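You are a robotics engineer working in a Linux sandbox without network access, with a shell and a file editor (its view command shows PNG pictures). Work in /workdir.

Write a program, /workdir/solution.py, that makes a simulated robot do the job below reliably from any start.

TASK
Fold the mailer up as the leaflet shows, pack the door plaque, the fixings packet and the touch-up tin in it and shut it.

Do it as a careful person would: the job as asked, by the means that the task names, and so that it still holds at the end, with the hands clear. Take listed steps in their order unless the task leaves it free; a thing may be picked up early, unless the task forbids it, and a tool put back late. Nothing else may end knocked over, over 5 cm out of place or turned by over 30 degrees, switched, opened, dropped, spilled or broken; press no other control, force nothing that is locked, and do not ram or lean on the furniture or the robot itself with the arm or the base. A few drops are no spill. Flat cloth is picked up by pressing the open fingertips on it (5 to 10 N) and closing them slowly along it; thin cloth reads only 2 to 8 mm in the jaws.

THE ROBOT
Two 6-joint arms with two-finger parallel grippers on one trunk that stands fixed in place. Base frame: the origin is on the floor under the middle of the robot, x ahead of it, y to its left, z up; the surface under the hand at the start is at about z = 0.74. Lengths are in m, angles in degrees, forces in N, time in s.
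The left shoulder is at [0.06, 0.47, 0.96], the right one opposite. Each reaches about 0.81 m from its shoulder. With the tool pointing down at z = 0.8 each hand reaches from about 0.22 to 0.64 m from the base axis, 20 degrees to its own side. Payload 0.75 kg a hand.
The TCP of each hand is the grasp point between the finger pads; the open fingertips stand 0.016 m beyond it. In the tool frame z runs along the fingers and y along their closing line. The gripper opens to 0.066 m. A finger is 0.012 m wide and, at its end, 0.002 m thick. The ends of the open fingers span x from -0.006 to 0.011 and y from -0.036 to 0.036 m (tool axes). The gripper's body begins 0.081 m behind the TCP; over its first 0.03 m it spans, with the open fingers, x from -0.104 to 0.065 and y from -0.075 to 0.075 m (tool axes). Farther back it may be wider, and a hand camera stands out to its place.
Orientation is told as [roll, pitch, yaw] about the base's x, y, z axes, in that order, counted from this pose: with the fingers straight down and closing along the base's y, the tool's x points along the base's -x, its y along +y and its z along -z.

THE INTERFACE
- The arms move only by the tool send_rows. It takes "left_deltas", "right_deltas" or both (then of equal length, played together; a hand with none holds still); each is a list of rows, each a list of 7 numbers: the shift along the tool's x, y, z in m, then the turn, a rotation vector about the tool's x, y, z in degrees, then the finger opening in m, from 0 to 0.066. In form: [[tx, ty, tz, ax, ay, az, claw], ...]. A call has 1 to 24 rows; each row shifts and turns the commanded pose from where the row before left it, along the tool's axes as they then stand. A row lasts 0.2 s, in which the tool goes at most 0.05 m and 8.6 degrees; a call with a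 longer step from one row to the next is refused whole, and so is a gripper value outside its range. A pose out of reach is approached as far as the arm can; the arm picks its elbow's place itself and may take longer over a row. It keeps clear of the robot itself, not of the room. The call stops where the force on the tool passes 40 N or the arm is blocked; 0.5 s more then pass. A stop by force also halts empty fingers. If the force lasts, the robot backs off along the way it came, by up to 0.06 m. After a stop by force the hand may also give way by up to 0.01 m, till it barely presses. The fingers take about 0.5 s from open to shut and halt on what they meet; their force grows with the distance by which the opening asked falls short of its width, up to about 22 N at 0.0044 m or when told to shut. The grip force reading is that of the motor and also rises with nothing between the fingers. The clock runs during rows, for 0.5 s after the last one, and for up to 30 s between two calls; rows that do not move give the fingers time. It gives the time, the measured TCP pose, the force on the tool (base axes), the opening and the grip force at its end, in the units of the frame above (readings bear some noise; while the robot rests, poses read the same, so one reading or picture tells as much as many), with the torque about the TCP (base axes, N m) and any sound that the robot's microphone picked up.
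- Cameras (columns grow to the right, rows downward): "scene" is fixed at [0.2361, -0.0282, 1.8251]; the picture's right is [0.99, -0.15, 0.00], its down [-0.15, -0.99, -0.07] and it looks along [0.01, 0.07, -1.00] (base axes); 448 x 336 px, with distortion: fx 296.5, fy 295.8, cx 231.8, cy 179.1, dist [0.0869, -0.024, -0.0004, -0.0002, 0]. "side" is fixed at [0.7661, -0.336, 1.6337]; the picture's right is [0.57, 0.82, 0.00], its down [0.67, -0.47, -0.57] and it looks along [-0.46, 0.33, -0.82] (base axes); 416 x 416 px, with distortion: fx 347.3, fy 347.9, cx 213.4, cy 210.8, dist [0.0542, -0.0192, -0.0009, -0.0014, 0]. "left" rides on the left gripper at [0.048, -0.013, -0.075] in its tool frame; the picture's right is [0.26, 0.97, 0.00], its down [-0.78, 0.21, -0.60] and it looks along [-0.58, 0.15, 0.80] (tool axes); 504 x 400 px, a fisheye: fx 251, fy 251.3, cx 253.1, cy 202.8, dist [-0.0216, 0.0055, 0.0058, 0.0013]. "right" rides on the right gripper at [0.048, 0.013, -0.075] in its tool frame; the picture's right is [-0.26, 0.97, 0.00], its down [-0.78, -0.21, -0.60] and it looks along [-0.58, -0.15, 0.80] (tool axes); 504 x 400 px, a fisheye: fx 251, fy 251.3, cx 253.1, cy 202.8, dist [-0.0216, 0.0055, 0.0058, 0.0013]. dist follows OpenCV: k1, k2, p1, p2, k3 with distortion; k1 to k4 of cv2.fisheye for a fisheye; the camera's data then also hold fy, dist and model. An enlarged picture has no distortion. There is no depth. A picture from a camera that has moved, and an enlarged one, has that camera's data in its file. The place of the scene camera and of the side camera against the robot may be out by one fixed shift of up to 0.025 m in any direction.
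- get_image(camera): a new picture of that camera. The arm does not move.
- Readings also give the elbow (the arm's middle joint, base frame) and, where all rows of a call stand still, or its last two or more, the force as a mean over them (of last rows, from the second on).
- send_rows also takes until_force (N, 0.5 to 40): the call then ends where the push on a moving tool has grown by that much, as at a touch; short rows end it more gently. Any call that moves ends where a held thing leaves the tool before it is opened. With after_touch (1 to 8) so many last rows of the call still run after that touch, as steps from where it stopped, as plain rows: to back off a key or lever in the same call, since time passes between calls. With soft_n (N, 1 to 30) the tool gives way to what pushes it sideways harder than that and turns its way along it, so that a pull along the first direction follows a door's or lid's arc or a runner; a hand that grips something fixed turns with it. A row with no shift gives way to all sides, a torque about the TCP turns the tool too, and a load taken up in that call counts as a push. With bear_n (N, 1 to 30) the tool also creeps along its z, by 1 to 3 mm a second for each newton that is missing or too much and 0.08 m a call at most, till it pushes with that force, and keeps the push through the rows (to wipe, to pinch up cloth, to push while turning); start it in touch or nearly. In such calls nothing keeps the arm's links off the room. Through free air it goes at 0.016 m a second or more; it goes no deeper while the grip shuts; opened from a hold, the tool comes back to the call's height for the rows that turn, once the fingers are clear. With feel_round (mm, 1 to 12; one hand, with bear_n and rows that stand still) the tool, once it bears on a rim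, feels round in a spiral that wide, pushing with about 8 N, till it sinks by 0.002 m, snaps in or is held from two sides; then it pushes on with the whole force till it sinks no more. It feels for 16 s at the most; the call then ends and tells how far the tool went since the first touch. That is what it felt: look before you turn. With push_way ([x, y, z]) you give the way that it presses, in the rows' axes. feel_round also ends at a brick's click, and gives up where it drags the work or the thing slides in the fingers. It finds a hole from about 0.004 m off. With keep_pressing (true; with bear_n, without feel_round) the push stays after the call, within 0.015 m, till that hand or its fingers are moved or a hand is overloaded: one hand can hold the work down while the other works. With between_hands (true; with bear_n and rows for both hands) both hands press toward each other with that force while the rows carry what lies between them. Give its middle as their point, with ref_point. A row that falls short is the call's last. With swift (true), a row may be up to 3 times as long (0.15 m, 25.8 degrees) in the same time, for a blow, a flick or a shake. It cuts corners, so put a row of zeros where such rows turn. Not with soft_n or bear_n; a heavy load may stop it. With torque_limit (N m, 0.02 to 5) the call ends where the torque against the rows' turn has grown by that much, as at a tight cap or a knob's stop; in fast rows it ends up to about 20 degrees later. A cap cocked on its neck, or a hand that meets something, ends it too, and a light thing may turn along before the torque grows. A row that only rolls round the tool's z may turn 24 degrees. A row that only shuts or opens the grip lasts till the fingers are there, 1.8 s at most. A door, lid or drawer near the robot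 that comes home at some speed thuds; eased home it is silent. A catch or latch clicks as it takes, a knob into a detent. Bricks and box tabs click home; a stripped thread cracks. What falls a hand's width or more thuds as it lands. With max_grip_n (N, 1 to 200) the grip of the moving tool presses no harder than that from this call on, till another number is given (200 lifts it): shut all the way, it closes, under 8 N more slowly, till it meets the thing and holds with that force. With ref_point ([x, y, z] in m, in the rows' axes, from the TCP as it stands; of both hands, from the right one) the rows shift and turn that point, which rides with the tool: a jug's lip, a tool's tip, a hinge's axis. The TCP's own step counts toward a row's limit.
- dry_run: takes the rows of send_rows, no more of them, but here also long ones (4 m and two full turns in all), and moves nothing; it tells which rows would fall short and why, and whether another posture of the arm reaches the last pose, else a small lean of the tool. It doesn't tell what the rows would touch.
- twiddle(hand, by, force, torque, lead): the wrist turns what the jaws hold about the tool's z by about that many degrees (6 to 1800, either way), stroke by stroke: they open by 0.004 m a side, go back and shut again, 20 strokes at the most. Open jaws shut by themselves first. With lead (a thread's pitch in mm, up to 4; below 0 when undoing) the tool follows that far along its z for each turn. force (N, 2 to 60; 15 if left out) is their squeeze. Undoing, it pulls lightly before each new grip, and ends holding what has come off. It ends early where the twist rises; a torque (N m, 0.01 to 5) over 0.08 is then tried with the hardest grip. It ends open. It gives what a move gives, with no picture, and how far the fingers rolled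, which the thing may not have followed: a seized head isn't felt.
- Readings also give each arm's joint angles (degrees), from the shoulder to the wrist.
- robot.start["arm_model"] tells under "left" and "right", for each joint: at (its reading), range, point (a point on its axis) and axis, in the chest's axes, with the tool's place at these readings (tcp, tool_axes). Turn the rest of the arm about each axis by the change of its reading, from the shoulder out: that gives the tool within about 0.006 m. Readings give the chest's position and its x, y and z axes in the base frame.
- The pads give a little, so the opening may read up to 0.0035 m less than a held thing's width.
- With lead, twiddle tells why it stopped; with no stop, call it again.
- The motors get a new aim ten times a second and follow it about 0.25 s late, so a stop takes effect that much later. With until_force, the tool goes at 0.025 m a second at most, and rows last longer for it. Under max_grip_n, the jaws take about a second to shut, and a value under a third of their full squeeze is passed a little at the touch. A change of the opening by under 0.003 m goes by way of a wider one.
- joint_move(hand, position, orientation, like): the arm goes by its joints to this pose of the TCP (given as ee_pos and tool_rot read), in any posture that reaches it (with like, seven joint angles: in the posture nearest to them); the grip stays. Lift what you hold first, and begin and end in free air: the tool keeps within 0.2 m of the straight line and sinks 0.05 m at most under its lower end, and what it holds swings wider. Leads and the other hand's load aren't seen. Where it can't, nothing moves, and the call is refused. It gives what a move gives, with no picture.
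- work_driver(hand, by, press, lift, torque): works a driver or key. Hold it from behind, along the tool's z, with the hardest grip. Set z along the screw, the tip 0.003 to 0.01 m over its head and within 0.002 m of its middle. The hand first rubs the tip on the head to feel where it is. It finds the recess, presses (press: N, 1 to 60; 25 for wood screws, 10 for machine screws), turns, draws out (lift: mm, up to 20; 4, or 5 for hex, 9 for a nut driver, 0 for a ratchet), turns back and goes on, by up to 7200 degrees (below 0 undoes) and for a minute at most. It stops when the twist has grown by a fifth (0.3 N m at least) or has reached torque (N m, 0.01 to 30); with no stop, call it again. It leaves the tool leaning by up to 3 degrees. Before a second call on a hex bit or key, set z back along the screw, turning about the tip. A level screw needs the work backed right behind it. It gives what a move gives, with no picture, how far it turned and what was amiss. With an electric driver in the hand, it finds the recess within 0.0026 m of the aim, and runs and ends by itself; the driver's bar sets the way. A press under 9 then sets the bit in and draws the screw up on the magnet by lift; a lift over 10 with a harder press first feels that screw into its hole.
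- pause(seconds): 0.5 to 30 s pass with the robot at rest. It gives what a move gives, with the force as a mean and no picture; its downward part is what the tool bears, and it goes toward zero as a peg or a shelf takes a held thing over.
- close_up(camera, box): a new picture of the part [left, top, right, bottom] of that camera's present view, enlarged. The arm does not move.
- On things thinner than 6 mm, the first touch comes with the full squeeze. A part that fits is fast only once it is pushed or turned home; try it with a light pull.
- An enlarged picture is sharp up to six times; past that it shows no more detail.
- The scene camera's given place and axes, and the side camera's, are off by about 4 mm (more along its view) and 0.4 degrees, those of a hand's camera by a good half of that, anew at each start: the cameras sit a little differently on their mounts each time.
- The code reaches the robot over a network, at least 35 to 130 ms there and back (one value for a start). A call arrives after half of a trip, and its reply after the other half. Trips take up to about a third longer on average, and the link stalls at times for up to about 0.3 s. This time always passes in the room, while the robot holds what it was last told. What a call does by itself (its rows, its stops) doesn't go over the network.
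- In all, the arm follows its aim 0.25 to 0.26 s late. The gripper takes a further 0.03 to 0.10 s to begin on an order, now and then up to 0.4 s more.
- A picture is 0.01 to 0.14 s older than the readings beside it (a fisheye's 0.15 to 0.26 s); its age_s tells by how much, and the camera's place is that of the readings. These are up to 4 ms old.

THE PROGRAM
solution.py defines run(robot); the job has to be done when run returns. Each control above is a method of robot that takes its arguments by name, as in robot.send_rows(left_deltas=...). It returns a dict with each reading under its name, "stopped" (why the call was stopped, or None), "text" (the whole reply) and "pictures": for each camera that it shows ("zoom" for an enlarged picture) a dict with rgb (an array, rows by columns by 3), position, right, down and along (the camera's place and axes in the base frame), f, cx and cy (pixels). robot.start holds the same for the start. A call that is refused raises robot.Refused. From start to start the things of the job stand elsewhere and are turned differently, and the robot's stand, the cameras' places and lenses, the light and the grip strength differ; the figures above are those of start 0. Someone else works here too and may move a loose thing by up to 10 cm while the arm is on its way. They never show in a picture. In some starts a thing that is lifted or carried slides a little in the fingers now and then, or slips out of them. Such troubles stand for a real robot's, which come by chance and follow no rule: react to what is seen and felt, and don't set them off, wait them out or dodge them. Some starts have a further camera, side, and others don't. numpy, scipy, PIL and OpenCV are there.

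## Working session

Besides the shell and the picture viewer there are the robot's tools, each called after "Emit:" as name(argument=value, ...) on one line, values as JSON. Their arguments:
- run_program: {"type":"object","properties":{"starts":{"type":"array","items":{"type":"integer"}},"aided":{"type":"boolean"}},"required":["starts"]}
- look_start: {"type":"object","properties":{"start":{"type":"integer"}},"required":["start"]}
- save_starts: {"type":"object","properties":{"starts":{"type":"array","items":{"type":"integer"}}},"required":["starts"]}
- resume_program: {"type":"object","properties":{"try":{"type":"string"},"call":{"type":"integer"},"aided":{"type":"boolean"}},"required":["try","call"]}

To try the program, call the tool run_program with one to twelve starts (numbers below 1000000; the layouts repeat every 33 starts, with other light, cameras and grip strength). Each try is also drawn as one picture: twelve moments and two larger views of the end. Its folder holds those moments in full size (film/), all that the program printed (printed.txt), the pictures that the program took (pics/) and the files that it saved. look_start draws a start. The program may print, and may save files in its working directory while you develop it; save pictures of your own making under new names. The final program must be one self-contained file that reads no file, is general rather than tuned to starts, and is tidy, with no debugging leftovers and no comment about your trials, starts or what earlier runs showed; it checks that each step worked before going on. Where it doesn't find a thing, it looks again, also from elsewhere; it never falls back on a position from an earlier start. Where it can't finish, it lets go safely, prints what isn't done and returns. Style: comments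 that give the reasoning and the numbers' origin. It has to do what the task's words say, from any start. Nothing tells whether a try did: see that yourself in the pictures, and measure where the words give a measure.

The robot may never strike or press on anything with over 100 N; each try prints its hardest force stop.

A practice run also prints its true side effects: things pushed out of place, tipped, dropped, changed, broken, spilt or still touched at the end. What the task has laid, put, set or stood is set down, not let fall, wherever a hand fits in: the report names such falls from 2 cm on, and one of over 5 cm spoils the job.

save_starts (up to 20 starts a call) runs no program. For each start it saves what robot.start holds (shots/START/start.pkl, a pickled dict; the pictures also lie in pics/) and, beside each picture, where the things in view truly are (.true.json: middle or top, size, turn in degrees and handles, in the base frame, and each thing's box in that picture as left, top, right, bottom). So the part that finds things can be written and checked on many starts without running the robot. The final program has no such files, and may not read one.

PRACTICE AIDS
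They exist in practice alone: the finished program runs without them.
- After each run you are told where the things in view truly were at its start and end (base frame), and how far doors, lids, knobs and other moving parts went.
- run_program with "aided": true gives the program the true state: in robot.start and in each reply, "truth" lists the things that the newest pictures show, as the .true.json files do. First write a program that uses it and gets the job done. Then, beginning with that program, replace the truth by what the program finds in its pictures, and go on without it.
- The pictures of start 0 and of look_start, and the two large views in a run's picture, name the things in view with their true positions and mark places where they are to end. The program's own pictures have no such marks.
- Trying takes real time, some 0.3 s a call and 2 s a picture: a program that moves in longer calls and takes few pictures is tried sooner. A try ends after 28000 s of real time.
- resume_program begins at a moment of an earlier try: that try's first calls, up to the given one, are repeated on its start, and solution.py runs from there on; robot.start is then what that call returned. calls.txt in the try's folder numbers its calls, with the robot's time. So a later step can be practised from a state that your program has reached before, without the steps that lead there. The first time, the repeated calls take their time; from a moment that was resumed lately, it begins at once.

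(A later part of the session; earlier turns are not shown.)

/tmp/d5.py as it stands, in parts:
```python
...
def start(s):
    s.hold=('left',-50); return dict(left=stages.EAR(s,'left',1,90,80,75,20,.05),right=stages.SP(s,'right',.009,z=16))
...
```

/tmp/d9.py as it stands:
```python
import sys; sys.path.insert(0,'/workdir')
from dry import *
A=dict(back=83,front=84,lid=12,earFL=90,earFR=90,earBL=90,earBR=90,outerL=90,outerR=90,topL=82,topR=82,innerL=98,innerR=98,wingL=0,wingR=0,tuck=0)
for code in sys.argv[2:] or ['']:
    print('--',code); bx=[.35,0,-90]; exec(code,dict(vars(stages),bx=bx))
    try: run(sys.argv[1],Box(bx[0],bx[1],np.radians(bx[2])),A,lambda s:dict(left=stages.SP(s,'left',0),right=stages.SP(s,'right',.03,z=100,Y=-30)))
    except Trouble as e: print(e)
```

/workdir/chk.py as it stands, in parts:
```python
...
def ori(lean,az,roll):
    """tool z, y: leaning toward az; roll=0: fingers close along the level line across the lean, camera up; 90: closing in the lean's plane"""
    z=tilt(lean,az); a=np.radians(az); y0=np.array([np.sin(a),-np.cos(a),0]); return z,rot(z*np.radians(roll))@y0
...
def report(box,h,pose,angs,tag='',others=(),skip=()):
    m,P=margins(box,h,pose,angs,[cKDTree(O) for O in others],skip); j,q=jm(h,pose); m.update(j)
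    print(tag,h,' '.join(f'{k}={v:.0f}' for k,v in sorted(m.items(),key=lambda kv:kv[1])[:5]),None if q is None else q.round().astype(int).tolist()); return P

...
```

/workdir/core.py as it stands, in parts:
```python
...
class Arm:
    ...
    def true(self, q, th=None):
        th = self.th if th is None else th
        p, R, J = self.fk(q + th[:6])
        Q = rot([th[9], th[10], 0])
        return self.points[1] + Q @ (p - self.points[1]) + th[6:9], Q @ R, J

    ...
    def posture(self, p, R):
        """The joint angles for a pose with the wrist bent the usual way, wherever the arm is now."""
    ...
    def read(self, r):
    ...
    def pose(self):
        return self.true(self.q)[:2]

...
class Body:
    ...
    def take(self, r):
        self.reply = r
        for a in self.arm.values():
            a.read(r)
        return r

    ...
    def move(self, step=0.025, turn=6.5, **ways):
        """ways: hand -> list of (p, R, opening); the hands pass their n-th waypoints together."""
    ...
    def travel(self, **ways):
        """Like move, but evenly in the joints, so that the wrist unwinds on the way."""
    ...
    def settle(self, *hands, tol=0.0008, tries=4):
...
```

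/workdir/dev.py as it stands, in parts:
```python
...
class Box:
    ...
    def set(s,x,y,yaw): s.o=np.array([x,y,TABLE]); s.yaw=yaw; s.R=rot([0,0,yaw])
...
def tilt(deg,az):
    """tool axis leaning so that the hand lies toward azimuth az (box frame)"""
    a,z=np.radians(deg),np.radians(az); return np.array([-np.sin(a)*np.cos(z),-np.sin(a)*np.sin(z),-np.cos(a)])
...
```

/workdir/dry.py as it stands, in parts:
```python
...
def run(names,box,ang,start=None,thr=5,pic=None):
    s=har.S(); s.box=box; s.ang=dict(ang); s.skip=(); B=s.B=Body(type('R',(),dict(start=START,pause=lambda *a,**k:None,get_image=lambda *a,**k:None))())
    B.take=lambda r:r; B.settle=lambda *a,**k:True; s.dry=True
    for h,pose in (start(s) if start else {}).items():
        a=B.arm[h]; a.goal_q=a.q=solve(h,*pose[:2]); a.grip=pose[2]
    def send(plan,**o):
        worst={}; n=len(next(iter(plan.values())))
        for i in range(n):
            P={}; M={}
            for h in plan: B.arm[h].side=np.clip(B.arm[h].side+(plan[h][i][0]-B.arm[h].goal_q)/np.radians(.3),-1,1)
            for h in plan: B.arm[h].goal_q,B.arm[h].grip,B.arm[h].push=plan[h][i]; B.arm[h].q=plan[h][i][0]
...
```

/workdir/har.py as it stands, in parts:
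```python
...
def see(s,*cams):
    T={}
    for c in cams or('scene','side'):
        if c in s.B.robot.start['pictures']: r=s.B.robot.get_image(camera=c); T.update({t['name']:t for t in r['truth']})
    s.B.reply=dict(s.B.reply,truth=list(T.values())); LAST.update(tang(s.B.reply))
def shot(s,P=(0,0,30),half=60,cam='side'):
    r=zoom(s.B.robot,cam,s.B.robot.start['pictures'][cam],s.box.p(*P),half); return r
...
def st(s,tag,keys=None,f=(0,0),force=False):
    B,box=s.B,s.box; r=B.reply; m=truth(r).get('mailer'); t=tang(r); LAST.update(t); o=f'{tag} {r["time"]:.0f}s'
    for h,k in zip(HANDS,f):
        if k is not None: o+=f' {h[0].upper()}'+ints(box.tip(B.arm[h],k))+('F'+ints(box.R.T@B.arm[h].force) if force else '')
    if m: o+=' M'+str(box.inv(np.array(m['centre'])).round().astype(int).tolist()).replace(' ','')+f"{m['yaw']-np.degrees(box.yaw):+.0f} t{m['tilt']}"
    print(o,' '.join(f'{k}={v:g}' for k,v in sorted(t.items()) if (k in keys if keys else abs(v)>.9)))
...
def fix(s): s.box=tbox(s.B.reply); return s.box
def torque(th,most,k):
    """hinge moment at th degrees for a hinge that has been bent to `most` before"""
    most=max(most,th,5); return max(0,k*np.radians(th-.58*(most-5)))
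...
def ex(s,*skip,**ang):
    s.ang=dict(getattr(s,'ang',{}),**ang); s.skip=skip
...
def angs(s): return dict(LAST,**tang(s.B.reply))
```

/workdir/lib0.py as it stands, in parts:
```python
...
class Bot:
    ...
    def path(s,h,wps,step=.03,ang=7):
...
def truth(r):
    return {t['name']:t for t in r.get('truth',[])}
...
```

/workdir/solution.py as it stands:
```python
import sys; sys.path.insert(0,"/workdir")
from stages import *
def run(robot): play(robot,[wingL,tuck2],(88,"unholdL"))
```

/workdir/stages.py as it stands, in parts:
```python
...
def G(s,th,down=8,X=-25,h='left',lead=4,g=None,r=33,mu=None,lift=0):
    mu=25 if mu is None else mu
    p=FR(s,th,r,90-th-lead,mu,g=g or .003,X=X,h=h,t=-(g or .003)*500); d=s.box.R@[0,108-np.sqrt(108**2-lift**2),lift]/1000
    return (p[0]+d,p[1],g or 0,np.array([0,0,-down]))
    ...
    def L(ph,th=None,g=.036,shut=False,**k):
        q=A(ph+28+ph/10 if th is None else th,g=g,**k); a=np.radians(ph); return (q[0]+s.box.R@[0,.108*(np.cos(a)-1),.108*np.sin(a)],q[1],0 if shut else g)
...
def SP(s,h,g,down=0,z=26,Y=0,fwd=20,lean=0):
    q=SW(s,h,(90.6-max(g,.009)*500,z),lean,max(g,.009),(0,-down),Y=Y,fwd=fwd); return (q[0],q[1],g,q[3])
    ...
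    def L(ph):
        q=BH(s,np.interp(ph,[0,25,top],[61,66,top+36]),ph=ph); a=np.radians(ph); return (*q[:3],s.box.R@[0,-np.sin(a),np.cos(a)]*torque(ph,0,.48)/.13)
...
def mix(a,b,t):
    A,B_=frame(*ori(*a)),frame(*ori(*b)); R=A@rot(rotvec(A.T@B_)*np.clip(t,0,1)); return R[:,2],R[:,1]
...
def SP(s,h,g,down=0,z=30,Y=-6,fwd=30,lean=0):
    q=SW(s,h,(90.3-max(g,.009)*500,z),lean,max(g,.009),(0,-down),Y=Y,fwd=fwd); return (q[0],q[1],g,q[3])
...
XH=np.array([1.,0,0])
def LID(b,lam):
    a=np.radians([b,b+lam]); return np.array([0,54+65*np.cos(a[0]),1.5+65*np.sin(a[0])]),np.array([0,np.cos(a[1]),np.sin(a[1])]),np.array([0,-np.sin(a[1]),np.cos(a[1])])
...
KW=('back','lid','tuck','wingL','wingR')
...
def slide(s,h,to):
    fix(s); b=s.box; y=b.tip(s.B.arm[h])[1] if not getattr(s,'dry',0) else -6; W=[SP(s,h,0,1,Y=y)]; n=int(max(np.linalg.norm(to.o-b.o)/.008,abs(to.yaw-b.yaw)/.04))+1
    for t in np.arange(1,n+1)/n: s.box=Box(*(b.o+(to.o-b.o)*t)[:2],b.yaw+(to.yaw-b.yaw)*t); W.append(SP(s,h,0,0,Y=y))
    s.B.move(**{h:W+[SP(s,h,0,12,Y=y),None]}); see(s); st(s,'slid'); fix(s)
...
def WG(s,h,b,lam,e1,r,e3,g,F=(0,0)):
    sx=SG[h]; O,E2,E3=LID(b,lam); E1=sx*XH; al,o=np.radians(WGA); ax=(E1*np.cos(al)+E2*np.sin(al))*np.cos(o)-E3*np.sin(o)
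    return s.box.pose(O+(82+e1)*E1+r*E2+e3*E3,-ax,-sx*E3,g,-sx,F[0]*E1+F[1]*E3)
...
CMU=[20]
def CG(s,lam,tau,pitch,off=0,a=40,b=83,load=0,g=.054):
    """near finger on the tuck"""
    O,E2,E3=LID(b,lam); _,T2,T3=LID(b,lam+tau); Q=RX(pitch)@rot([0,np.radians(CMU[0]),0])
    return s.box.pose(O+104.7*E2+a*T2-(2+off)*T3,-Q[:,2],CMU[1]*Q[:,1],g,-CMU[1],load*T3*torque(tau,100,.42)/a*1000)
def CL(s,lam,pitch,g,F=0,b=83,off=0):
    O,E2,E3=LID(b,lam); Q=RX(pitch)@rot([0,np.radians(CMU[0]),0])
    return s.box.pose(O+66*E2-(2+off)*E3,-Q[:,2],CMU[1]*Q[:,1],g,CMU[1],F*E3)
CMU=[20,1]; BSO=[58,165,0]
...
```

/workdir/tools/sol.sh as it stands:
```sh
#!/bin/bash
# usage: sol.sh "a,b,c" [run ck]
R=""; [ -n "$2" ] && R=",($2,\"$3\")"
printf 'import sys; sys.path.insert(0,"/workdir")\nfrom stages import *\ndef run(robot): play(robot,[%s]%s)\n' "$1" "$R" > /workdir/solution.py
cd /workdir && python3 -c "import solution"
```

```bash
cd /workdir; cat > /tmp/it.py <<'EOF'
import sys; sys.path.insert(0,'/workdir')
from chk import *
import json,glob
def T(n):
    o={}
    for f in glob.glob(f'shots/{n}/pics/*.true.json')+glob.glob(f'shots/{n}/*.true.json'):
        d=json.load(open(f)); d=d if isinstance(d,list) else d.get('things',d)
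        for t in d: o[t['name']]=t
    return o
names=set()
for n in range(33):
    t=T(n); names|={k for k in t if not k.startswith('mailer ')}; st=pickle.load(open(f'shots/{n}/start.pkl','rb'))
    o=f'{n:2d} {"S" if "side" in st["pictures"] else " "}'
    for k in('mailer','door plaque','fixings packet','touch-up tin'):
        if k in t: c=t[k]['centre']; o+=f' {k[:4]} {c[0]:.2f},{c[1]:+.2f},{t[k]["yaw"]:+4.0f}'
        else: o+=f' {k[:4]} ------------- '
    print(o,np.round(st['arm_model']['left']['point'][1],2),np.round(st['chest position'],2))
print(names); print(T(0)['door plaque'],T(0)['fixings packet'],T(0)['touch-up tin'],T(0)['mailer inside top'])
EOF
python3 /tmp/it.py
```

```text
 0 S mail 0.30,+0.08, -76 door 0.42,+0.37, +89 fixi 0.47,-0.23,-146 touc 0.26,-0.32, +53 [0.06 0.47 0.  ] [-0.   -0.    0.96]
 1 S mail 0.38,-0.05,-109 door 0.42,+0.27,+150 fixi 0.60,-0.34, +40 touc 0.46,-0.29,+168 [0.06 0.47 0.  ] [0.   0.   0.96]
 2 S mail 0.34,-0.01,-122 door 0.41,+0.36, -95 fixi 0.35,-0.30, -12 touc 0.47,-0.30,-112 [0.06 0.47 0.  ] [-0.   -0.    0.96]
 3 S mail 0.31,-0.02, -67 door 0.46,+0.36, -46 fixi 0.57,-0.28, -33 touc 0.41,-0.31, -36 [0.06 0.47 0.  ] [0.   0.   0.96]
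 4 S mail 0.27,-0.02, -90 door 0.58,+0.31, +75 fixi 0.38,-0.39, +36 touc 0.54,-0.23, -26 [0.06 0.47 0.  ] [ 0.   -0.    0.96]
 5 S mail 0.27,-0.02, -77 door 0.30,+0.38,+155 fixi 0.29,-0.43,-122 touc 0.35,-0.33,-156 [0.06 0.47 0.  ] [-0.    0.    0.96]
 6 S mail 0.32,-0.03, -63 door 0.33,+0.36, -43 fixi 0.53,-0.24, -66 touc 0.57,-0.36, -69 [0.06 0.47 0.  ] [-0.    0.    0.96]
 7 S mail 0.28,-0.02, -79 door 0.46,+0.28,  +5 fixi 0.26,-0.34,+150 touc 0.47,-0.32,  -9 [0.06 0.47 0.  ] [0.   0.   0.96]
 8 S mail 0.29,-0.03, -78 door 0.52,+0.22,+157 fixi 0.57,-0.38,+175 touc 0.46,-0.19, +29 [0.06 0.47 0.  ] [0.   0.   0.96]
 9 S mail 0.31,+0.03, -60 door 0.44,+0.29, -54 fixi 0.28,-0.20, +90 touc 0.42,-0.28, -68 [0.06 0.47 0.  ] [ 0.   -0.    0.96]
10 S mail 0.33,-0.12, -88 door 0.42,+0.44, -98 fixi 0.55,-0.31,+139 touc 0.39,-0.45,  +2 [0.06 0.47 0.  ] [0.   0.   0.96]
11 S mail 0.34,-0.02, -53 door 0.49,+0.32, +75 fixi 0.59,-0.27,-158 touc 0.38,-0.34, -39 [0.06 0.47 0.  ] [-0.   -0.    0.96]
12 S mail 0.30,-0.04,-107 door 0.53,+0.26, -25 fixi 0.49,-0.37, +53 touc 0.38,-0.28, +39 [0.06 0.47 0.  ] [-0.   -0.    0.96]
13 S mail 0.30,-0.06, -70 door 0.33,+0.35, +98 fixi 0.34,-0.40,+178 touc 0.42,-0.34,+165 [0.06 0.47 0.  ] [-0.   -0.    0.96]
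14 S mail 0.28,+0.00, -83 door 0.47,+0.38,+162 fixi 0.54,-0.15, +17 touc 0.44,-0.40, +71 [0.06 0.47 0.  ] [-0.    0.    0.96]
15 S mail 0.34,+0.04, -73 door 0.37,+0.34,-175 fixi 0.55,-0.23,-176 touc 0.28,-0.32, +10 [0.06 0.47 0.  ] [-0.    0.    0.96]
16 S mail 0.33,-0.07,-113 door 0.45,+0.28,+144 fixi 0.38,-0.30, +30 touc 0.54,-0.33,-131 [0.06 0.47 0.  ] [-0.   -0.    0.96]
17 S mail 0.34,-0.03, -83 door 0.52,+0.26, +60 fixi 0.56,-0.20,-167 touc 0.34,-0.34, -84 [0.06 0.47 0.  ] [-0.   -0.    0.96]
18 S mail 0.29,-0.06, -81 door 0.53,+0.25,-119 fixi 0.55,-0.36, +67 touc 0.47,-0.27,-152 [0.06 0.47 0.  ] [ 0.   -0.    0.96]
19 S mail 0.33,-0.02, -81 door 0.32,+0.34, -10 fixi 0.51,-0.40,+160 touc 0.36,-0.32, -46 [0.06 0.47 0.  ] [-0.    0.    0.96]
20 S mail 0.33,+0.06, -53 door 0.36,+0.45,-171 fixi 0.45,-0.22,+122 touc 0.58,-0.25,+109 [0.06 0.47 0.  ] [-0.   -0.    0.96]
21 S mail 0.36,-0.06, -80 door 0.50,+0.39,-175 fixi 0.42,-0.40,-138 touc 0.49,-0.23, -13 [0.06 0.47 0.  ] [-0.    0.    0.96]
22 S mail 0.39,+0.14, -88 door 0.46,+0.42,+144 fixi 0.32,-0.14, -17 touc 0.60,-0.04,+175 [0.06 0.47 0.  ] [-0.   -0.    0.96]
23 S mail 0.34,+0.06, -70 door 0.42,+0.39, -95 fixi 0.41,-0.27, -80 touc 0.58,-0.22, +46 [0.06 0.47 0.  ] [-0.   -0.    0.96]
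24 S mail 0.31,-0.06,-101 door 0.48,+0.27,-107 fixi 0.54,-0.28, -35 touc 0.42,-0.31,-118 [0.06 0.47 0.  ] [0.   0.   0.96]
25 S mail 0.28,+0.03, -82 door 0.38,+0.45, -97 fixi 0.43,-0.28,-108 touc 0.54,-0.22, +80 [0.06 0.47 0.  ] [0.   0.   0.96]
26 S mail 0.32,+0.04, -66 door 0.38,+0.33,+120 fixi 0.28,-0.39, +15 touc 0.37,-0.29,+132 [0.06 0.47 0.  ] [-0.   -0.    0.96]
27 S mail 0.32,-0.00, -87 door 0.30,+0.34,+127 fixi 0.38,-0.29,+132 touc 0.49,-0.31,-162 [0.06 0.47 0.  ] [-0.   -0.    0.96]
28 S mail 0.34,+0.02, -53 door 0.46,+0.37,+145 fixi 0.45,-0.29,-122 touc 0.35,-0.23,+139 [0.06 0.47 0.  ] [-0.   -0.    0.96]
29 S mail 0.31,-0.07, -89 door 0.32,+0.38,+171 fixi 0.43,-0.43, -67 touc 0.50,-0.27, +61 [0.06 0.47 0.  ] [0.   0.   0.96]
30 S mail 0.36,-0.01, -80 door 0.38,+0.42,+151 fixi 0.57,-0.17,-155 touc 0.46,-0.36,+175 [0.06 0.47 0.  ] [ 0.   -0.    0.96]
31 S mail 0.30,-0.02,-104 door 0.43,+0.39,-149 fixi 0.40,-0.24, +16 touc 0.50,-0.40, -79 [0.06 0.47 0.  ] [ 0.   -0.    0.96]
32 S mail 0.31,-0.06,-106 door 0.53,+0.26, +44 fixi 0.58,-0.28,-131 touc 0.61,-0.37,+178 [0.06 0.47 0.  ] [ 0.   -0.    0.96]
{'mailer', 'fixings packet', 'door plaque', 'touch-up tin'}Traceback (most recent call last):
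  File "/tmp/it.py", line 18, in <module>
    print(names); print(T(0)['door plaque'],T(0)['fixings packet'],T(0)['touch-up tin'],T(0)['mailer inside top'])
                                                                                        ~~~~^^^^^^^^^^^^^^^^^^^^^
KeyError: 'mailer inside top'
```

```bash
cd /workdir; cat >> stages.py <<'EOF'
ITEM={'door plaque':('left',.055,.066,(0,1,3.5),90),'fixings packet':('right',.04,.062,(-32,0,19.5),0),'touch-up tin':('right',.046,.066,(30,0,19.5),0)}
PKL=[12,10]; PKS=[1,1]
def pack(s,name):
    B=s.B; h,w,g,at,_=ITEM[name]; a=B.arm[h]; mv=lambda W,**k:B.move(**{h:W},**k); fix(s); ex(s)
    z,y=(tilt(PKL[0],180),[0,PKS[0],0]) if h=='left' else (tilt(PKL[1],270),[-PKS[1],0,0])
    P=lambda dz,g,dx=0:s.box.pose((at[0]+dx,at[1],at[2]+6+dz),z,y,g); Rp=P(0,0)[1]
    if getattr(s,'dry',0): c,yaw=np.array([.4,-SG[h]*.33,0]),0
    else: t=[truth(B.robot.get_image(camera=c)).get(name) for c in('scene','side')]; t=t[0] or t[1]; c,yaw=np.array(t['centre']),np.radians(t['yaw'])
    d0=yaw+np.pi/2-np.arctan2(Rp[1,1],Rp[0,1]); C=[]
    for d in ([d0+k*np.pi for k in range(2)] if name!='touch-up tin' else [0]):
        R=rot([0,0,d])@Rp; q=a.posture(np.array([*c[:2],TABLE+.006])-R@TIP,R)
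        if q is not None and abs(q[5])<2.9: C.append((abs(q[5])+q[1],R))
    R=min(C,key=lambda x:x[0])[1]; G=lambda dz,g:(np.array([*c[:2],TABLE+.006+dz/1000])-R@TIP,R,g)
    B.travel(**{h:[s.box.pose((SG[h]*200,-40,130),z,y,g),G(80,g)]}); mv([G(25,g)],free=True); B.settle(h); mv([G(0,g),None],step=.01); mv([G(0,0),None,None]); print(name,'opening',a.opening,np.degrees(a.q).round())
    mv([G(30,0)]); print(a.opening,a.force); B.travel(**{h:[P(75 if h=='right' else 88,0,SG[h]*170)]}); mv([P(75 if h=='right' else 88,0)],free=True); B.settle(h); print(a.opening)
    mv([P(8,0),P(0,0),None],step=.012); st(s,'down',()); mv([P(0,w+.007),None,None,P(85,w+.007),P(100,w+.007,SG[h]*140)],step=.02); see(s); st(s,'packed',('lid',)); fix(s)
    if not getattr(s,'dry',0): t=truth(B.reply).get(name); print(t and (s.box.inv(np.array(t['centre'])).round(),t['yaw']-np.degrees(s.box.yaw)))
def plaque(s): pack(s,'door plaque')
def packet(s): pack(s,'fixings packet')
def tin(s): pack(s,'touch-up tin')
def wing(s,h,end=156):
    B=s.B; fix(s); n='wing'+h[0].upper(); p=lambda tag:st(s,tag,KW,force=True); mv=lambda W,**k:B.move(**{h:W},**k); l0,b=angs(s)['lid'],angs(s)['back']; r=60; A=lambda *a,d=3,**k:WG(s,h,b,l0+d,*a,**k)
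    def C(ph,load=1):
        a=np.radians(ph); f=load*torque(ph,0,.26)/.042*np.interp(ph,[100,130],[1,0]); rho=np.interp(ph,[100,140],[42,30]); e1=rho*np.cos(a)+1.5*np.sin(a); e3=rho*np.sin(a)-1.5*np.cos(a)
        return A(e1,r,e3,np.interp(ph,[100,135],[.058,(e3+2)/1000]),F=(-f*np.sin(a),f*np.cos(a)*.5),d=np.interp(ph,[0,40,100],[2,8,3]))
    B.travel(**{h:[s.box.pose((SG[h]*200,20,150),*ori(55,90-SG[h]*85,0),.04),A(100,r+10,-18,.04,d=0)]}); mv([A(45,r,-18,.04,d=0)],free=True); p('behind'); ex(s,n,'lid')
    mv([C(a) for a in np.linspace(10,120,13)]); p(120)
    mv([C(a) for a in(130,140,150,end)]+[None]*10); p('shut')
    mv([C(a,0) for a in(150,135,120,105,90)]+[A(35,r+10,42,.05),A(90,r+15,25,.05)]); ex(s,**{n:90,'lid':l0+3}); see(s); p('rest'); fix(s)
W3=[.345,0,-55]; CMU=[25,-1]; BSO=[55,138,180]; LPO=[[68,125,180],[40,150,180]]
def LB(s,lam,off=0,F=0,b=83,r=82,X=-5):
    O,E2,E3=LID(b,lam); return s.box.pose(O+r*E2+X*XH-(3+off)*E3,*mix(*LPO,(lam+20)/80),0,0,F*E3)
def forward(s):
    B=s.B; fix(s); p=lambda tag:st(s,tag,KW,force=True); l0,b=angs(s)['lid'],angs(s)['back']; A=lambda *a,**k:LB(s,*a,b=b,**k); P=lambda *a,**k:SP(s,'right',*a,**k)
    B.travel(left=[A(l0,35,X=-130),A(l0,25)]); ex(s,'lid'); B.move(left=[A(l0,6)],free=True); p('behind'); ex(s,*s.skip,lid=15)
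    B.move(left=[A(l,F=1) for l in np.linspace(l0,15,8)]); p(15)
    B.move(right=[P(0,0),P(.025),None,P(.025,z=85,Y=-40),s.box.pose((130,-90,130),*ori(30,300,90),.03)]); p('free'); ex(s,*s.skip,'tuck','wingL','wingR',lid=50)
    B.move(left=[A(l,F=2) for l in np.linspace(20,80,13)]+[None]*6); see(s); p(80)
    B.move(left=[A(l) for l in(70,58,46,34)]+[A(30,15)]); ex(s,lid=33); see(s); p('rest'); fix(s)
def BS(s,off=0,b=83,z=52,F=0,X=-5): return s.box.pose((X,54+z/np.tan(np.radians(b))+4+off,z),*ori(*BSO),0,0,(0,-F,0))
def tuck2(s):
    B=s.B; fix(s); p=lambda tag:st(s,tag,KW+('front',),f=(0,-CMU[1]),force=True); l0,b,t0=[angs(s)[k] for k in('lid','back','tuck')]; A=lambda *a,**k:CG(s,*a,b=b,**k); L=lambda *a,**k:CL(s,*a,b=b,**k)
    away=s.box.pose((-150,130,130),*ori(*BSO))
    B.travel(left=[BS(s,20,z=90)],right=[s.box.pose((100,-90,200),*ori(30,330,90),.054),A(l0,t0,5,25)]); ex(s,'tuck','back'); B.move(right=[None,A(l0,t0,5,6)],left=[BS(s,15),BS(s,1)],free=True); p('ready'); ex(s,*s.skip,'lid')
    T=[(l0,t0,5,.2,0),((l0+45)/2,t0+5,5,.3,0),(45,t0+10,5,.5,0),(50,t0+22,7,1,0),(54,80,10,1,1),(56,90,12,1,3),(58,100,14,1,5),(60,107,16,1,6)]
    B.move(right=[A(l,t,w,load=u) for l,t,w,u,f in T]+[None],left=[BS(s,F=f) for l,t,w,u,f in T]+[None]); see(s); p('bent'); shot(s,(0,0,70),110); ex(s,*s.skip,lid=70)
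    B.move(right=[A(l,107,l-44,load=1) for l in(63,66,69,72,75)]+[None]); see(s); p('entered'); shot(s,(0,0,70),110)
    B.move(right=[L(77,25,.062,5),L(82,15,.066,7),L(88,8,.066,9),L(94,2,.066,11),L(99,0,.066,13),None,None],left=[BS(s,F=3),BS(s,F=1),BS(s,2),BS(s,10)]); see(s); p('pressed'); ex(s,*s.skip,lid=95,tuck=90)
    B.take(B.robot.pause(seconds=3)); B.move(right=[L(97,0,.066),L(97,0,.066,off=20),L(97,0,.066,off=80)],left=[BS(s,22,z=70,X=-40),away]); see(s); p('free')
    B.take(B.robot.pause(seconds=20)); see(s); p('later'); shot(s,(0,0,50),80)
EOF
sed -i 's/B.take=lambda r:r; B.settle/B.take=lambda r:r; B.reply={"text":"click"}; B.settle/' dry.py
python3 /tmp/d9.py tuck1,wingR,unholdL,plaque,packet,tin,holdR,wingL,slideR,forward,tuck2 "bx[:]=[.364,0,-89]" "bx[:]=[.364,0,-89];PKS[:]=[-1,-1];CMU[1]=1" | grep -v "^tuck1\|^hold\|^unhold\|opening\|^0"
```

```text
-- bx[:]=[.364,0,-89]
wing:502 n=13 Rforce=5@10
pack:490 n=7 Lforce=-4@6 Ltuck=0@5
pack:491 n=9 Ltuck=0@0 Llid=0@7
pack:491 n=16 Lforce=-1@8 Llid=0@0 Ltuck=0@7 Lback=2@0 Lfront=3@0
pack:490 n=7 Rforce=-24@6 hands=-7@6 Rtuck=4@2
pack:491 n=8 hands=-7@0 Rtuck=0@0
pack:491 n=16 Rforce=-15@8 hands=-8@7 Rtuck=0@3
pack:490 n=7 Rforce=-2@6 Rtuck=4@4
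pack:491 n=8 Rtuck=0@0
pack:491 n=16 Rtuck=0@3 Rforce=1@8
slide:377 n=24 Rfront=0@0 RouterR=0@0 RtopR=0@0 RinnerR=0@0 RearFR=0@0
forward:510 n=10 Lforce=5@9
forward:510 n=1 Lforce=5@0
forward:511 n=8 Lforce=4@0
forward:512 n=20 Rtuck=0@0 RouterR=0@0 RtopR=0@0 RinnerR=0@0 RearFR=0@0 Rfront=4@4
forward:513 n=19 Llid=0@7
forward:514 n=5 Llid=0@0
tuck2:519 n=17 Rforce=-5@16
tuck2:519 n=3 Rforce=-5@0 Llid=3@2
tuck2:521 n=10 Rforce=-0@1 Lforce=5@8
tuck2:523 n=12 Rforce=-1@9
tuck2:524 n=14 Rforce=2@0
-- bx[:]=[.364,0,-89];PKS[:]=[-1,-1];CMU[1]=1
wing:502 n=13 Rforce=5@10
pack:490 n=7 Lforce=-2@6 Ltuck=0@4
pack:491 n=9 Llid=0@7 Ltuck=1@0
pack:491 n=16 Llid=0@0 Ltuck=0@7 Lforce=0@8 Lback=2@0 Lfront=3@0
pack:490 n=7 Rforce=-21@6 hands=-7@6
pack:491 n=8 hands=-4@0
pack:491 n=16 Rforce=-13@8 hands=-8@7
pack:490 n=7 Rforce=-1@6
pack:491 n=16 Rforce=1@8
slide:377 n=24 Rfront=0@0 RouterR=0@0 RtopR=0@0 RinnerR=0@0 RearFR=0@0
forward:510 n=10 Lforce=5@9
forward:510 n=1 Lforce=5@0
forward:511 n=8 Lforce=4@0
forward:512 n=20 Rtuck=0@0 RouterR=0@0 RtopR=0@0 RinnerR=0@0 RearFR=0@0 Rfront=4@4
forward:513 n=19 Llid=0@7
forward:514 n=5 Llid=0@0
tuck2:519 n=14 Rforce=-5@13
tuck2:519 n=3 Rforce=-5@0 Llid=3@2
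tuck2:521 n=10 Rforce=0@1 Lforce=5@8
tuck2:523 n=12 Rforce=-1@9
tuck2:524 n=14 Rforce=2@0
```

```bash
cd /workdir; cat > /tmp/s1.py <<'EOF'
import sys; sys.path.insert(0,'/workdir')
from chk import *
A=dict(back=83,front=84,lid=-22,earFL=90,earFR=90,earBL=90,earBR=90,outerL=90,outerR=90,topL=82,topR=82,innerL=98,innerR=98,wingL=0,wingR=88,tuck=45)
for bx in([.364,0,-90],[.34,0.0,-90]):
    b=Box(bx[0],bx[1],np.radians(bx[2]))
    for l in(12,20,26):
      for z in (10,92): report(b,'left',b.pose((0,1,z),tilt(l,180),[0,1,0],.058),[A],f'{l} {z}')
    for l,X in((20,-25),(26,-25),(20,33)):
      for z in (26,88): report(b,'right',b.pose((X,-3,z),tilt(l,0),[0,1,0],.05),[A],f'{l} {X} {z}')
EOF
python3 /tmp/s1.py
```

```text
12 10 left force=-2 lid=1 back=4 front=5 innerL=11 [55, 49, 71, 9, 51, -41]
12 92 left force=-4 tuck=21 elbow=33 back=39 innerL=40 [55, 41, 68, 8, 61, -39]
20 10 left lid=0 innerL=0 topL=2 force=3 back=4 [53, 46, 79, 19, 40, -50]
20 92 left force=2 tuck=21 lid=38 back=39 innerL=40 [53, 37, 77, 16, 50, -46]
26 10 left lid=0 outerL=0 innerL=0 earFL=0 topL=0 [51, 44, 85, 29, 34, -61]
26 92 left force=5 tuck=21 lid=35 back=39 innerL=40 [51, 35, 83, 24, 43, -54]
20 -25 26 right force=0 front=7 lid=8 back=14 wingR=16 [54, 47, 75, 17, 44, 133]
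20 -25 88 right force=-1 wingR=24 tuck=26 roll=29 elbow=38 [54, 41, 73, 15, 51, 136]
26 -25 26 right force=3 lid=6 front=6 topR=11 outerR=11 [53, 45, 80, 26, 37, 124]
26 -25 88 right force=3 wingR=20 tuck=27 lid=36 roll=36 [53, 38, 79, 23, 44, 129]
20 33 26 right wingR=0 front=7 innerR=7 force=7 topR=8 [50, 39, 90, 21, 38, 125]
20 33 88 right wingR=2 force=7 tuck=26 roll=36 lid=39 [50, 32, 88, 18, 45, 129]
12 10 left lid=1 force=1 back=4 front=5 innerL=11 [57, 47, 76, 9, 48, -39]
12 92 left force=-0 tuck=21 elbow=38 back=39 innerL=40 [57, 39, 73, 8, 58, -37]
20 10 left lid=0 innerL=0 topL=2 back=4 front=5 [55, 44, 84, 19, 38, -49]
20 92 left force=4 tuck=21 lid=38 back=39 innerL=40 [55, 35, 82, 15, 48, -44]
26 10 left lid=0 outerL=0 innerL=0 earFL=0 topL=0 [53, 42, 89, 30, 31, -60]
26 92 left force=7 tuck=21 lid=35 back=39 innerL=40 [53, 33, 88, 24, 41, -52]
20 -25 26 right force=3 front=7 lid=8 back=14 wingR=16 [56, 44, 79, 17, 41, 135]
20 -25 88 right force=2 wingR=24 tuck=26 roll=27 lid=39 [56, 38, 78, 15, 48, 138]
26 -25 26 right force=6 lid=6 front=6 topR=11 outerR=11 [55, 42, 85, 27, 34, 125]
26 -25 88 right force=5 wingR=20 tuck=27 roll=35 lid=36 [55, 36, 84, 23, 41, 130]
20 33 26 right wingR=0 front=7 innerR=7 topR=8 force=9 [52, 37, 94, 21, 35, 126]
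20 33 88 right wingR=2 force=8 tuck=26 roll=34 lid=39 [52, 30, 93, 18, 43, 131]
```

```bash
cd /workdir; python3 - <<'EOF'
s=open('stages.py').read()
s=s.replace("""ITEM={'door plaque':('left',.055,.066,(0,1,3.5),90),'fixings packet':('right',.04,.062,(-32,0,19.5),0),'touch-up tin':('right',.046,.066,(30,0,19.5),0)}""","""ITEM={'door plaque':('left',.055,.066,(0,-1,3.5),90),'fixings packet':('right',.04,.062,(-27,-3,19.5),0),'touch-up tin':('right',.046,.066,(36,0,19.5),0)}""")
s=s.replace("""if h=='left' else (tilt(PKL[1],270),[-PKS[1],0,0])""","""if h=='left' else (tilt(PKL[1],270),[-PKS[1],0,0]) if 'tin' in name else (tilt(20,0),[0,-1,0])""")
s=s.replace("P(100,w+.007,SG[h]*140)]","P(100,w+.007,SG[h]*220)]").replace("P(75 if h=='right' else 88,0","P(60 if h=='right' else 80,0").replace("P(85,w+.007)","P(60 if h=='right' else 75,w+.007)").replace("P(100,w+.007,SG","P(80,w+.007,SG")
s+="def slideL3(s): slide(s,'left',Box(.345,0,np.radians(-90)))\nPKS[:]=[1,-1]\n"
open('stages.py','w').write(s)
EOF
python3 /tmp/d9.py tuck1,wingR,slideL3,unholdL,plaque,packet,tin "bx[:]=[.364,0,-89]" "bx[:]=[.364,0,-89];PKS[:]=[-1,1]" | grep -v "^tuck1\|^hold\|^unhold\|opening\|^0"; tools/sol.sh slideL3,unholdL,plaque,packet,tin,holdR,wingL,slideR,forward,tuck2 88 wingR
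```

```text
-- bx[:]=[.364,0,-89]
wing:502 n=13 Rforce=5@10
slide:377 n=9 LouterL=0@0 LtopL=0@0 LinnerL=0@0 LearBL=0@0 LearFL=0@1 Lfront=4@3
pack:490 n=7 Lforce=-1@6 Ltuck=1@5
pack:491 n=8 Llid=0@6
pack:491 n=19 Llid=0@0 Lfront=1@0 Lforce=2@7 Ltuck=2@9 Lback=4@0
pack:490 n=7 Rforce=-0@6 Rtuck=4@4
pack:491 n=18 RwingR=0@9 Rforce=2@6 Rtuck=3@7
pack:490 n=7 Rforce=2@6
pack:491 n=18 RtopR=1@0 RinnerR=1@0 Rforce=4@6
-- bx[:]=[.364,0,-89];PKS[:]=[-1,1]
wing:502 n=13 Rforce=5@10
slide:377 n=9 LouterL=0@0 LtopL=0@0 LinnerL=0@0 LearBL=0@0 LearFL=0@1 Lfront=4@3
pack:490 n=7 Lforce=-0@6 Ltuck=1@5
pack:491 n=8 Llid=0@6
pack:491 n=19 Llid=0@0 Lfront=1@0 Lforce=2@7 Ltuck=2@9 Lback=4@0
pack:490 n=7 Rforce=-0@6 Rtuck=4@4
pack:491 n=18 RwingR=0@9 Rforce=2@6 Rtuck=3@7
pack:490 n=7 Rtuck=0@4 Rforce=1@6
pack:491 n=7 Rtuck=0@0
pack:491 n=18 Rtuck=0@3 RtopR=1@0 RinnerR=1@0 Rforce=3@6
```

Emit:
resume_program(try="088_start27", call=192, aided=true)

```text
start 27: the program ran to its end; ended at 486 s after 116 calls; force stops 0; side effects: mailer lid is still touched; mailer flap is still touched; picture: runs/090_start27/film.png
truly, at the start (base frame, m): mailer middle [0.324, -0.002, 0.741], turned -87.0 degrees; door plaque middle [0.3, 0.336, 0.748], turned 127.0 degrees; mailer inside top [0.328, -0.002, 0.743], turned -87.0 degrees; fixings packet middle [0.381, -0.291, 0.748], turned 132.0 degrees; touch-up tin middle [0.486, -0.314, 0.748], turned -162.0 degrees; mailer left back ear middle [0.403, 0.116, 0.741], turned to 0.0 degrees (shut 90.0, open 0.0); mailer left lid wing middle [0.49, 0.112, 0.741], turned to 0.0 degrees (shut 90.0, open 0.0); mailer left outer wall middle [0.317, 0.124, 0.741], turned to -0.0 degrees (shut 90.0, open 0.0); mailer left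 wall top middle [0.316, 0.16, 0.741], turned to 0.0 degrees (shut 90.0, open 0.0); mailer back wall middle [0.41, 0.002, 0.741], turned to -0.0 degrees (shut 90.0, open 0.0); mailer left inner wall middle [0.314, 0.195, 0.741], turned to 0.0 degrees (shut 90.0, open 0.0); mailer lid middle [0.495, 0.006, 0.741], turned to -0.0 degrees (shut 90.0, open 0.0); mailer left front ear middle [0.233, 0.107, 0.741], turned to -0.0 degrees (shut 90.0, open 0.0); mailer tuck flap middle [0.576, 0.011, 0.741], turned to -0.0 degrees (shut 90.0, open 0.0); mailer front wall middle [0.238, -0.006, 0.741], turned to 0.0 degrees (shut 90.0, open 0.0); mailer right back ear middle [0.414, -0.111, 0.741], turned to 0.0 degrees (shut 90.0, open 0.0)
truly, at the end (base frame, m): mailer middle [0.291, -0.065, 0.756], turned -49.0 degrees; door plaque middle [0.275, -0.065, 0.763], turned 139.0 degrees; mailer inside top [0.293, -0.063, 0.759], turned -49.0 degrees; fixings packet middle [0.24, -0.065, 0.771], turned 131.0 degrees; touch-up tin middle [0.286, -0.116, 0.772], turned -126.0 degrees; mailer tuck flap middle [0.269, -0.083, 0.938], turned to 63.3 degrees (shut 90.0, open 0.0); mailer lid middle [0.303, -0.054, 0.884], turned to 0.2 degrees (shut 90.0, open 0.0); mailer right lid wing middle [0.34, -0.132, 0.877], turned to 87.9 degrees (shut 90.0, open 0.0); mailer left lid wing middle [0.231, -0.005, 0.876], turned to 85.2 degrees (shut 90.0, open 0.0); mailer back wall middle [0.323, -0.037, 0.803], turned to 90.9 degrees (shut 90.0, open 0.0); mailer right wall top middle [0.335, -0.145, 0.82], turned to 77.3 degrees (shut 90.0, open 0.0); mailer left wall top middle [0.218, -0.008, 0.819], turned to 79.6 degrees (shut 90.0, open 0.0); mailer front wall middle [0.244,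 -0.105, 0.772], turned to 87.5 degrees (shut 90.0, open 0.0); mailer right inner wall middle [0.34, -0.137, 0.79], turned to 101.9 degrees (shut 90.0, open 0.0); mailer left inner wall middle [0.227, -0.006, 0.789], turned to 99.6 degrees (shut 90.0, open 0.0); mailer right back ear middle [0.364, -0.12, 0.795], turned to 89.5 degrees (shut 90.0, open 0.0)
truly, parts that move: mailer left back ear turns from 90 (shut) to 0 (open) degrees: 0 at the start, 0 to 89.5 on the way, 89.5 at the end; mailer left lid wing turns from 90 (shut) to 0 (open) degrees: 0 at the start, 0 to 155.1 on the way, 85.2 at the end; mailer left outer wall turns from 90 (shut) to 0 (open) degrees: -0 at the start, -0 to 90 on the way, 89.6 at the end; mailer left wall top turns from 90 (shut) to 0 (open) degrees: 0 at the start, 0 to 81 on the way, 79.6 at the end; mailer back wall turns from 90 (shut) to 0 (open) degrees: -0 at the start, -0 to 91.2 on the way, 90.9 at the end; mailer left inner wall turns from 90 (shut) to 0 (open) degrees: 0 at the start, 0 to 99.6 on the way, 99.6 at the end; mailer lid turns from 90 (shut) to 0 (open) degrees: -0 at the start, -25.9 to 36.7 on the way, 0.2 at the end; mailer left front ear turns from 90 (shut) to 0 (open) degrees: -0 at the start, -0 to 89.5 on the way, 89.4 at the end
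arBR=89.4 front=84.2 innerL=99.3 innerR=100.8 lid=-24.3 outerL=89.6 outerR=89.6 topL=80 topR=78.5 wingR=84.6
packed 384s L[-218,3,95] R[253,1,109] M[4,-1,1]+1 t0 
(array([37.,  1., 27.]), np.float64(-72.89129401326134))
== tin call 262
holds 398s L[-222,6,96] R[86,3,34] M[-2,0,2]+0 t0 back=82.6 earBR=89.4 earFR=89.5 front=84.2 innerR=101.7 lid=-24 outerR=89.7 topL=80 topR=78.7 wingR=84.6
== holdR call 265
behind 407s L[-126,128,96]F[-5,-14,6] R[89,2,34]F[-8,6,20] M[1,-1,3]+0 t1 back=82.6 lid=-24 wingL=0.2 wingR=84.6
120 410s L[-66,85,125]F[-10,-11,6] R[91,2,34]F[-7,5,21] M[1,-1,4]-1 t2 lid=-20.5 wingL=122 wingR=84.6
shut 414s L[-55,90,121]F[-6,-8,4] R[91,2,34]F[-6,3,22] M[2,0,3]-1 t1 lid=-25.9 tuck=44.5 wingL=155.1 wingR=84.6
rest 416s L[-175,94,132]F[-2,-14,5] R[91,2,34]F[-5,4,22] M[2,0,3]-1 t1 back=82.6 lid=-22.9 wingL=85.4 wingR=84.6
== wingL call 273
slid 422s L[-95,174,132] R[92,9,34] M[3,6,1]-1 t0 back=82.6 earBL=89.5 earBR=89.5 earFR=89.5 front=84.2 innerR=101.7 lid=-22.9 outerR=89.7 topR=78.6 tuck=44.5 wingL=85.2 wingR=84.6
== slideR call 276
behind 426s L[-4,112,132]F[16,12,-8] R[89,4,34]F[-4,7,20] M[0,0,1]+0 t0 back=82.6 lid=-22.9 tuck=44.5 wingL=85.2 wingR=84.6
15 428s L[-8,62,146]F[14,12,-7] R[89,4,34]F[-3,7,19] M[0,-1,1]+0 t0 back=82.6 lid=9.4 tuck=27.8 wingL=85.2 wingR=84.6
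free 433s L[-7,54,147]F[10,7,-7] R[128,-90,136]F[-3,13,-5] M[0,-18,2]+4 t0 back=82.6 lid=3.6 tuck=43.7 wingL=85.1 wingR=84.6
80 437s L[-4,-14,98]F[-3,4,17] R[128,-92,136]F[-3,9,-5] M[9,-76,1]+7 t0 back=82.7 lid=12.3 tuck=52.3 wingL=85 wingR=84.6
rest 439s L[-5,49,147]F[-14,-5,3] R[128,-92,136]F[-2,9,-4] M[9,-76,1]+8 t0 back=82.7 lid=2.8 tuck=52.4 wingL=85 wingR=84.6
== forward call 286
ready 448s L[-4,66,54]F[6,1,1] R[-2,44,210]F[-3,23,2] M[0,0,1]+0 t0 back=82.7 lid=2.8 tuck=52.4 wingL=85 wingR=84.6
bent 452s L[-11,52,53]F[2,2,3] R[1,-26,98]F[-1,5,8] M[1,-12,1]+3 t0 back=82.8 front=84.2 lid=36.7 tuck=124.6 wingL=86.4 wingR=88
entered 454s L[-11,49,53]F[1,0,3] R[2,-24,80]F[0,8,1] M[3,-20,1]+3 t0 back=83.5 front=84.5 lid=36 tuck=74.1 wingL=86.4 wingR=88
pressed 458s L[-8,73,52]F[-11,-2,5] R[2,-43,94]F[1,-8,32] M[3,-20,1]+3 t0 back=91.2 front=84.6 lid=16.4 tuck=80.8 wingL=85.4 wingR=88
free 465s L[-154,128,131]F[11,3,-9] R[10,-64,152]F[2,2,-10] M[11,-8,36]-3 t28 back=91.1 front=87.5 lid=-17.7 tuck=81.2 wingL=85.3 wingR=88
later 486s L[-156,127,133]F[4,1,-4] R[6,-65,158]F[0,5,-5] M[10,-13,16]-1 t16 back=90.9 front=87.5 lid=0.2 tuck=63.3 wingL=85.2 wingR=87.9
== tuck2 call 308
```

```bash
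cd /workdir; head -32 runs/090*/printed.txt | cut -c1-200
```

```text
slid 292s L[-89,6,29] R[169,119,136] M[0,2,2]+0 t0 back=82.6 earBL=89.4 earBR=89.4 earFL=89.4 front=84.4 innerL=99.4 lid=-22.1 outerL=89.7 topL=81 wingR=89.5
== slideL3 call 195
free 295s L[-90,-46,100] R[171,117,136] M[0,-1,1]+1 t0 back=82.6 earBL=89.4 earBR=89.4 earFL=89.4 front=84.4 innerL=99.3 lid=-22.1 outerL=89.6 topL=80 wingR=89.4
== unholdL call 198
door plaque opening 0.0539 [ 22.  13. 146.  41.  11. -61.]
0.0539 [ -1.4   0.7 -11.5]
0.0539
down 321s L[-2,-2,10] R[172,117,134] M[0,0,1]+0 t0 back=82.6 earBL=89.4 earBR=89.4 earFL=89.4 front=84.4 innerL=99.3 innerR=100.7 outerL=89.6 outerR=89.6 topL=80 topR=78.5
packed 326s L[-218,-2,90] R[172,117,133] M[-1,-2,1]+0 t0 
(array([-5., -1., 11.]), np.float64(180.05404921482926))
== plaque call 220
fixings packet opening 0.039 [  23.   33.  107.   28.   45. -119.]
0.039 [ 1.   1.2 -8.9]
0.039
down 348s L[-218,1,92] R[-30,-6,29] M[0,0,1]+0 t0 back=82.6 earBL=89.5 earFL=89.4 earFR=89.4 front=84.2 innerL=99.3 innerR=100.8 outerL=89.6 outerR=89.6 topL=80 topR=78.5
packed 354s L[-218,1,93] R[190,-5,110] M[0,0,1]+0 t0 
(array([-26.,  -5.,  27.]), np.float64(179.737691122196))
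== packet call 241
touch-up tin opening 0.044 [  22.   33.  104.   -8.   33. -155.]
0.044 [-1.1 -0.7 -8.1]
0.044
down 379s L[-218,3,95] R[37,4,26] M[0,0,1]-0 t0 back=82.6 earBR=89.4 front=84.2 innerL=99.3 innerR=100.8 lid=-24.3 outerL=89.6 outerR=89.6 topL=80 topR=78.5 wingR=84.6
packed 384s L[-218,3,95] R[253,1,109] M[4,-1,1]+1 t0 
(array([37.,  1., 27.]), np.float64(-72.89129401326134))
== tin call 262
holds 398s L[-222,6,96] R[86,3,34] M[-2,0,2]+0 t0 back=82.6 earBR=89.4 earFR=89.5 front=84.2 innerR=101.7 lid=-24 outerR=89.7 topL=80 topR=78.7 wingR=84.6
== holdR call 265
behind 407s L[-126,128,96]F[-5,-14,6] R[89,2,34]F[-8,6,20] M[1,-1,3]+0 t1 back=82.6 lid=-24 wingL=0.2 wingR=84.6
120 410s L[-66,85,125]F[-10,-11,6] R[91,2,34]F[-7,5,21] M[1,-1,4]-1 t2 lid=-20.5 wingL=122 wingR=84.6
shut 414s L[-55,90,121]F[-6,-8,4] R[91,2,34]F[-6,3,22] M[2,0,3]-1 t1 lid=-25.9 tuck=44.5 wingL=155.1 wingR=84.6
rest 416s L[-175,94,132]F[-2,-14,5] R[91,2,34]F[-5,4,22] M[2,0,3]-1 t1 back=82.6 lid=-22.9 wingL=85.4 wingR=84.6
== wingL call 273
```

```bash
cd /workdir; cat >> stages.py <<'EOF'
STO=[62,0,180]; LPO=[[82,152,0],[55,160,0]]; CMU=[-22,1]
def ST(s,dz=0,F=0,dx=0,g=.028): return s.box.pose((82+dx,-32,73+dz),*ori(*STO),g,0,(0,0,-F))
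def strip(s):
    B=s.B; fix(s); P=lambda *a,**k:SP(s,'right',*a,**k); p=lambda tag:st(s,tag,KW,force=True)
    B.move(right=[P(0,0),P(.025),None,P(.025,z=95,Y=-45)]); B.travel(right=[ST(s,35,dx=20)]); see(s); fix(s)
    B.move(right=[ST(s,8)],free=True); B.settle('right'); B.move(right=[ST(s,0),ST(s,0,22),None],step=.004); see(s); p('pressed'); fix(s)
def LB(s,lam,off=0,F=0,b=83,r=80,X=-60):
    O,E2,E3=LID(b,lam); return s.box.pose(O+r*E2+X*XH-(3+off)*E3,*mix(*LPO,(lam+20)/80),0,0,F*E3)
def forward(s):
    B=s.B; fix(s); p=lambda tag:st(s,tag,KW,force=True); l0,b=angs(s)['lid'],angs(s)['back']; A=lambda *a,**k:LB(s,*a,b=b,**k)
    B.travel(left=[A(l0,25,X=-140)]); ex(s,'lid','wingL','topR','innerR','outerR','earFR'); B.move(left=[A(l0,12)],free=True); p('behind'); ex(s,*s.skip,lid=15)
    B.move(left=[A(l,F=1.5) for l in np.linspace(l0,25,9)]); p(25); ex(s,*s.skip,lid=70)
    B.move(left=[A(l,F=2.5) for l in np.linspace(30,72,8)]+[None]*6); see(s); p(72)
    B.move(left=[A(l) for l in(60,48,36,24)]+[A(22,15),A(22,20,X=-140)]); ex(s,*s.skip,lid=27); see(s); p('rest'); fix(s)
def tuck2(s):
    B=s.B; fix(s); p=lambda tag:st(s,tag,KW+('front',),f=(-CMU[1],0),force=True); l0,b,t0=[angs(s)[k] for k in('lid','back','tuck')]; A=lambda *a,**k:CG(s,*a,b=b,**k); L=lambda *a,**k:CL(s,*a,b=b,**k)
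    B.travel(left=[s.box.pose((-130,0,205),*ori(40,190,70),.054),A(l0,t0,5,22)]); ex(s,'tuck','topR','innerR','outerR','earFR'); B.move(left=[A(l0,t0,5,6)],free=True); p('ready'); ex(s,*s.skip,'lid')
    T=[(l0,t0,5,.2),((l0+45)/2,t0+5,5,.3),(45,t0+10,5,.5),(50,t0+22,7,1),(54,80,10,1),(56,90,12,1),(58,100,14,1),(60,107,16,1)]
    B.move(left=[A(l,t,w,load=u) for l,t,w,u in T]+[None]); see(s); p('bent'); shot(s,(0,0,70),110); ex(s,*s.skip,lid=70)
    B.move(left=[A(l,107,l-44,load=1) for l in(63,66,69,72,75)]+[None]); see(s); p('entered'); shot(s,(0,0,70),110)
    B.move(left=[L(77,25,.062,5),L(80,18,.066,7)]); p('on lid'); B.move(right=[ST(s,0),ST(s,6),ST(s,15,dx=60)])
    B.move(left=[L(88,8,.066,9),L(94,2,.066,11),L(99,0,.066,13),None,None]); see(s); p('pressed'); ex(s,*s.skip,lid=95,tuck=90)
    B.take(B.robot.pause(seconds=3)); B.move(left=[L(97,0,.066),L(97,0,.066,off=20),L(97,0,.066,off=80)]); see(s); p('free')
    B.take(B.robot.pause(seconds=20)); see(s); p('later'); shot(s,(0,0,50),80)
EOF
python3 /tmp/d9.py tuck1,wingR,unholdL,holdR,wingL,strip,forward,tuck2 "bx[:]=[.345,0,-89]" "bx[:]=[.345,0,-89];STO[2]=0;CMU[:]=[-28,-1]" | grep -v "^tuck1\|^hold\|^unhold\|opening\|^0"; tools/sol.sh strip,forward,tuck2 90 wingL
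```

```text
-- bx[:]=[.345,0,-89]
strip:532 n=10 RouterR=0@0 RtopR=0@0 RinnerR=0@0 RearFR=0@0 Rfront=4@0
strip:532 n=19 Rstand=-26@10
strip:533 n=11 Rforce=-6@9
forward:538 n=25 Lforce=1@24
forward:538 n=4 Lforce=-2@3
forward:539 n=9 Lforce=-2@0 Llid=0@6 Ltuck=5@8
forward:540 n=14 Llid=0@7
forward:541 n=9 Lforce=5@4
tuck2:544 n=22 Lforce=-1@21
tuck2:546 n=10 Llid=0@7 Lforce=3@1
tuck2:548 n=6 Llid=0@5
tuck2:548 n=12 Rforce=-3@0
tuck2:549 n=6 Llid=0@0 Lforce=1@3
tuck2:550 n=9 Lforce=5@0
-- bx[:]=[.345,0,-89];STO[2]=0;CMU[:]=[-28,-1]
strip:532 n=10 RouterR=0@0 RtopR=0@0 RinnerR=0@0 RearFR=0@0 Rfront=4@0
strip:532 n=31 Rstand=-26@16
strip:533 n=11 Rforce=-6@9
forward:538 n=25 Lforce=1@24
forward:538 n=4 Lforce=-2@3
forward:539 n=9 Lforce=-2@0 Llid=0@6 Ltuck=5@8
forward:540 n=14 Llid=0@7
forward:541 n=9 Lforce=5@4
tuck2:544 n=44 Lforce=3@43
tuck2:546 n=10 Llid=0@3
the left hand cannot reach [0.32 0.01 0.84] [ 63.  27. 105. -32.  14. 177.]
```

```bash
cd /workdir; sed -i 's/B.travel(right=\[ST(s,35,dx=20)\])/B.travel(right=[s.box.pose((190,0,150),*ori(45,330,135),.028),ST(s,35,dx=20)])/; s/ST(s,0,22)/ST(s,0,19)/' stages.py; python3 /tmp/d9.py tuck1,wingR,unholdL,holdR,wingL,strip "bx[:]=[.345,0,-89]" | grep "^strip"
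```

```text
strip:532 n=10 RouterR=0@0 RtopR=0@0 RinnerR=0@0 RearFR=0@0 Rfront=4@0
strip:533 n=10 Rforce=-3@8
```

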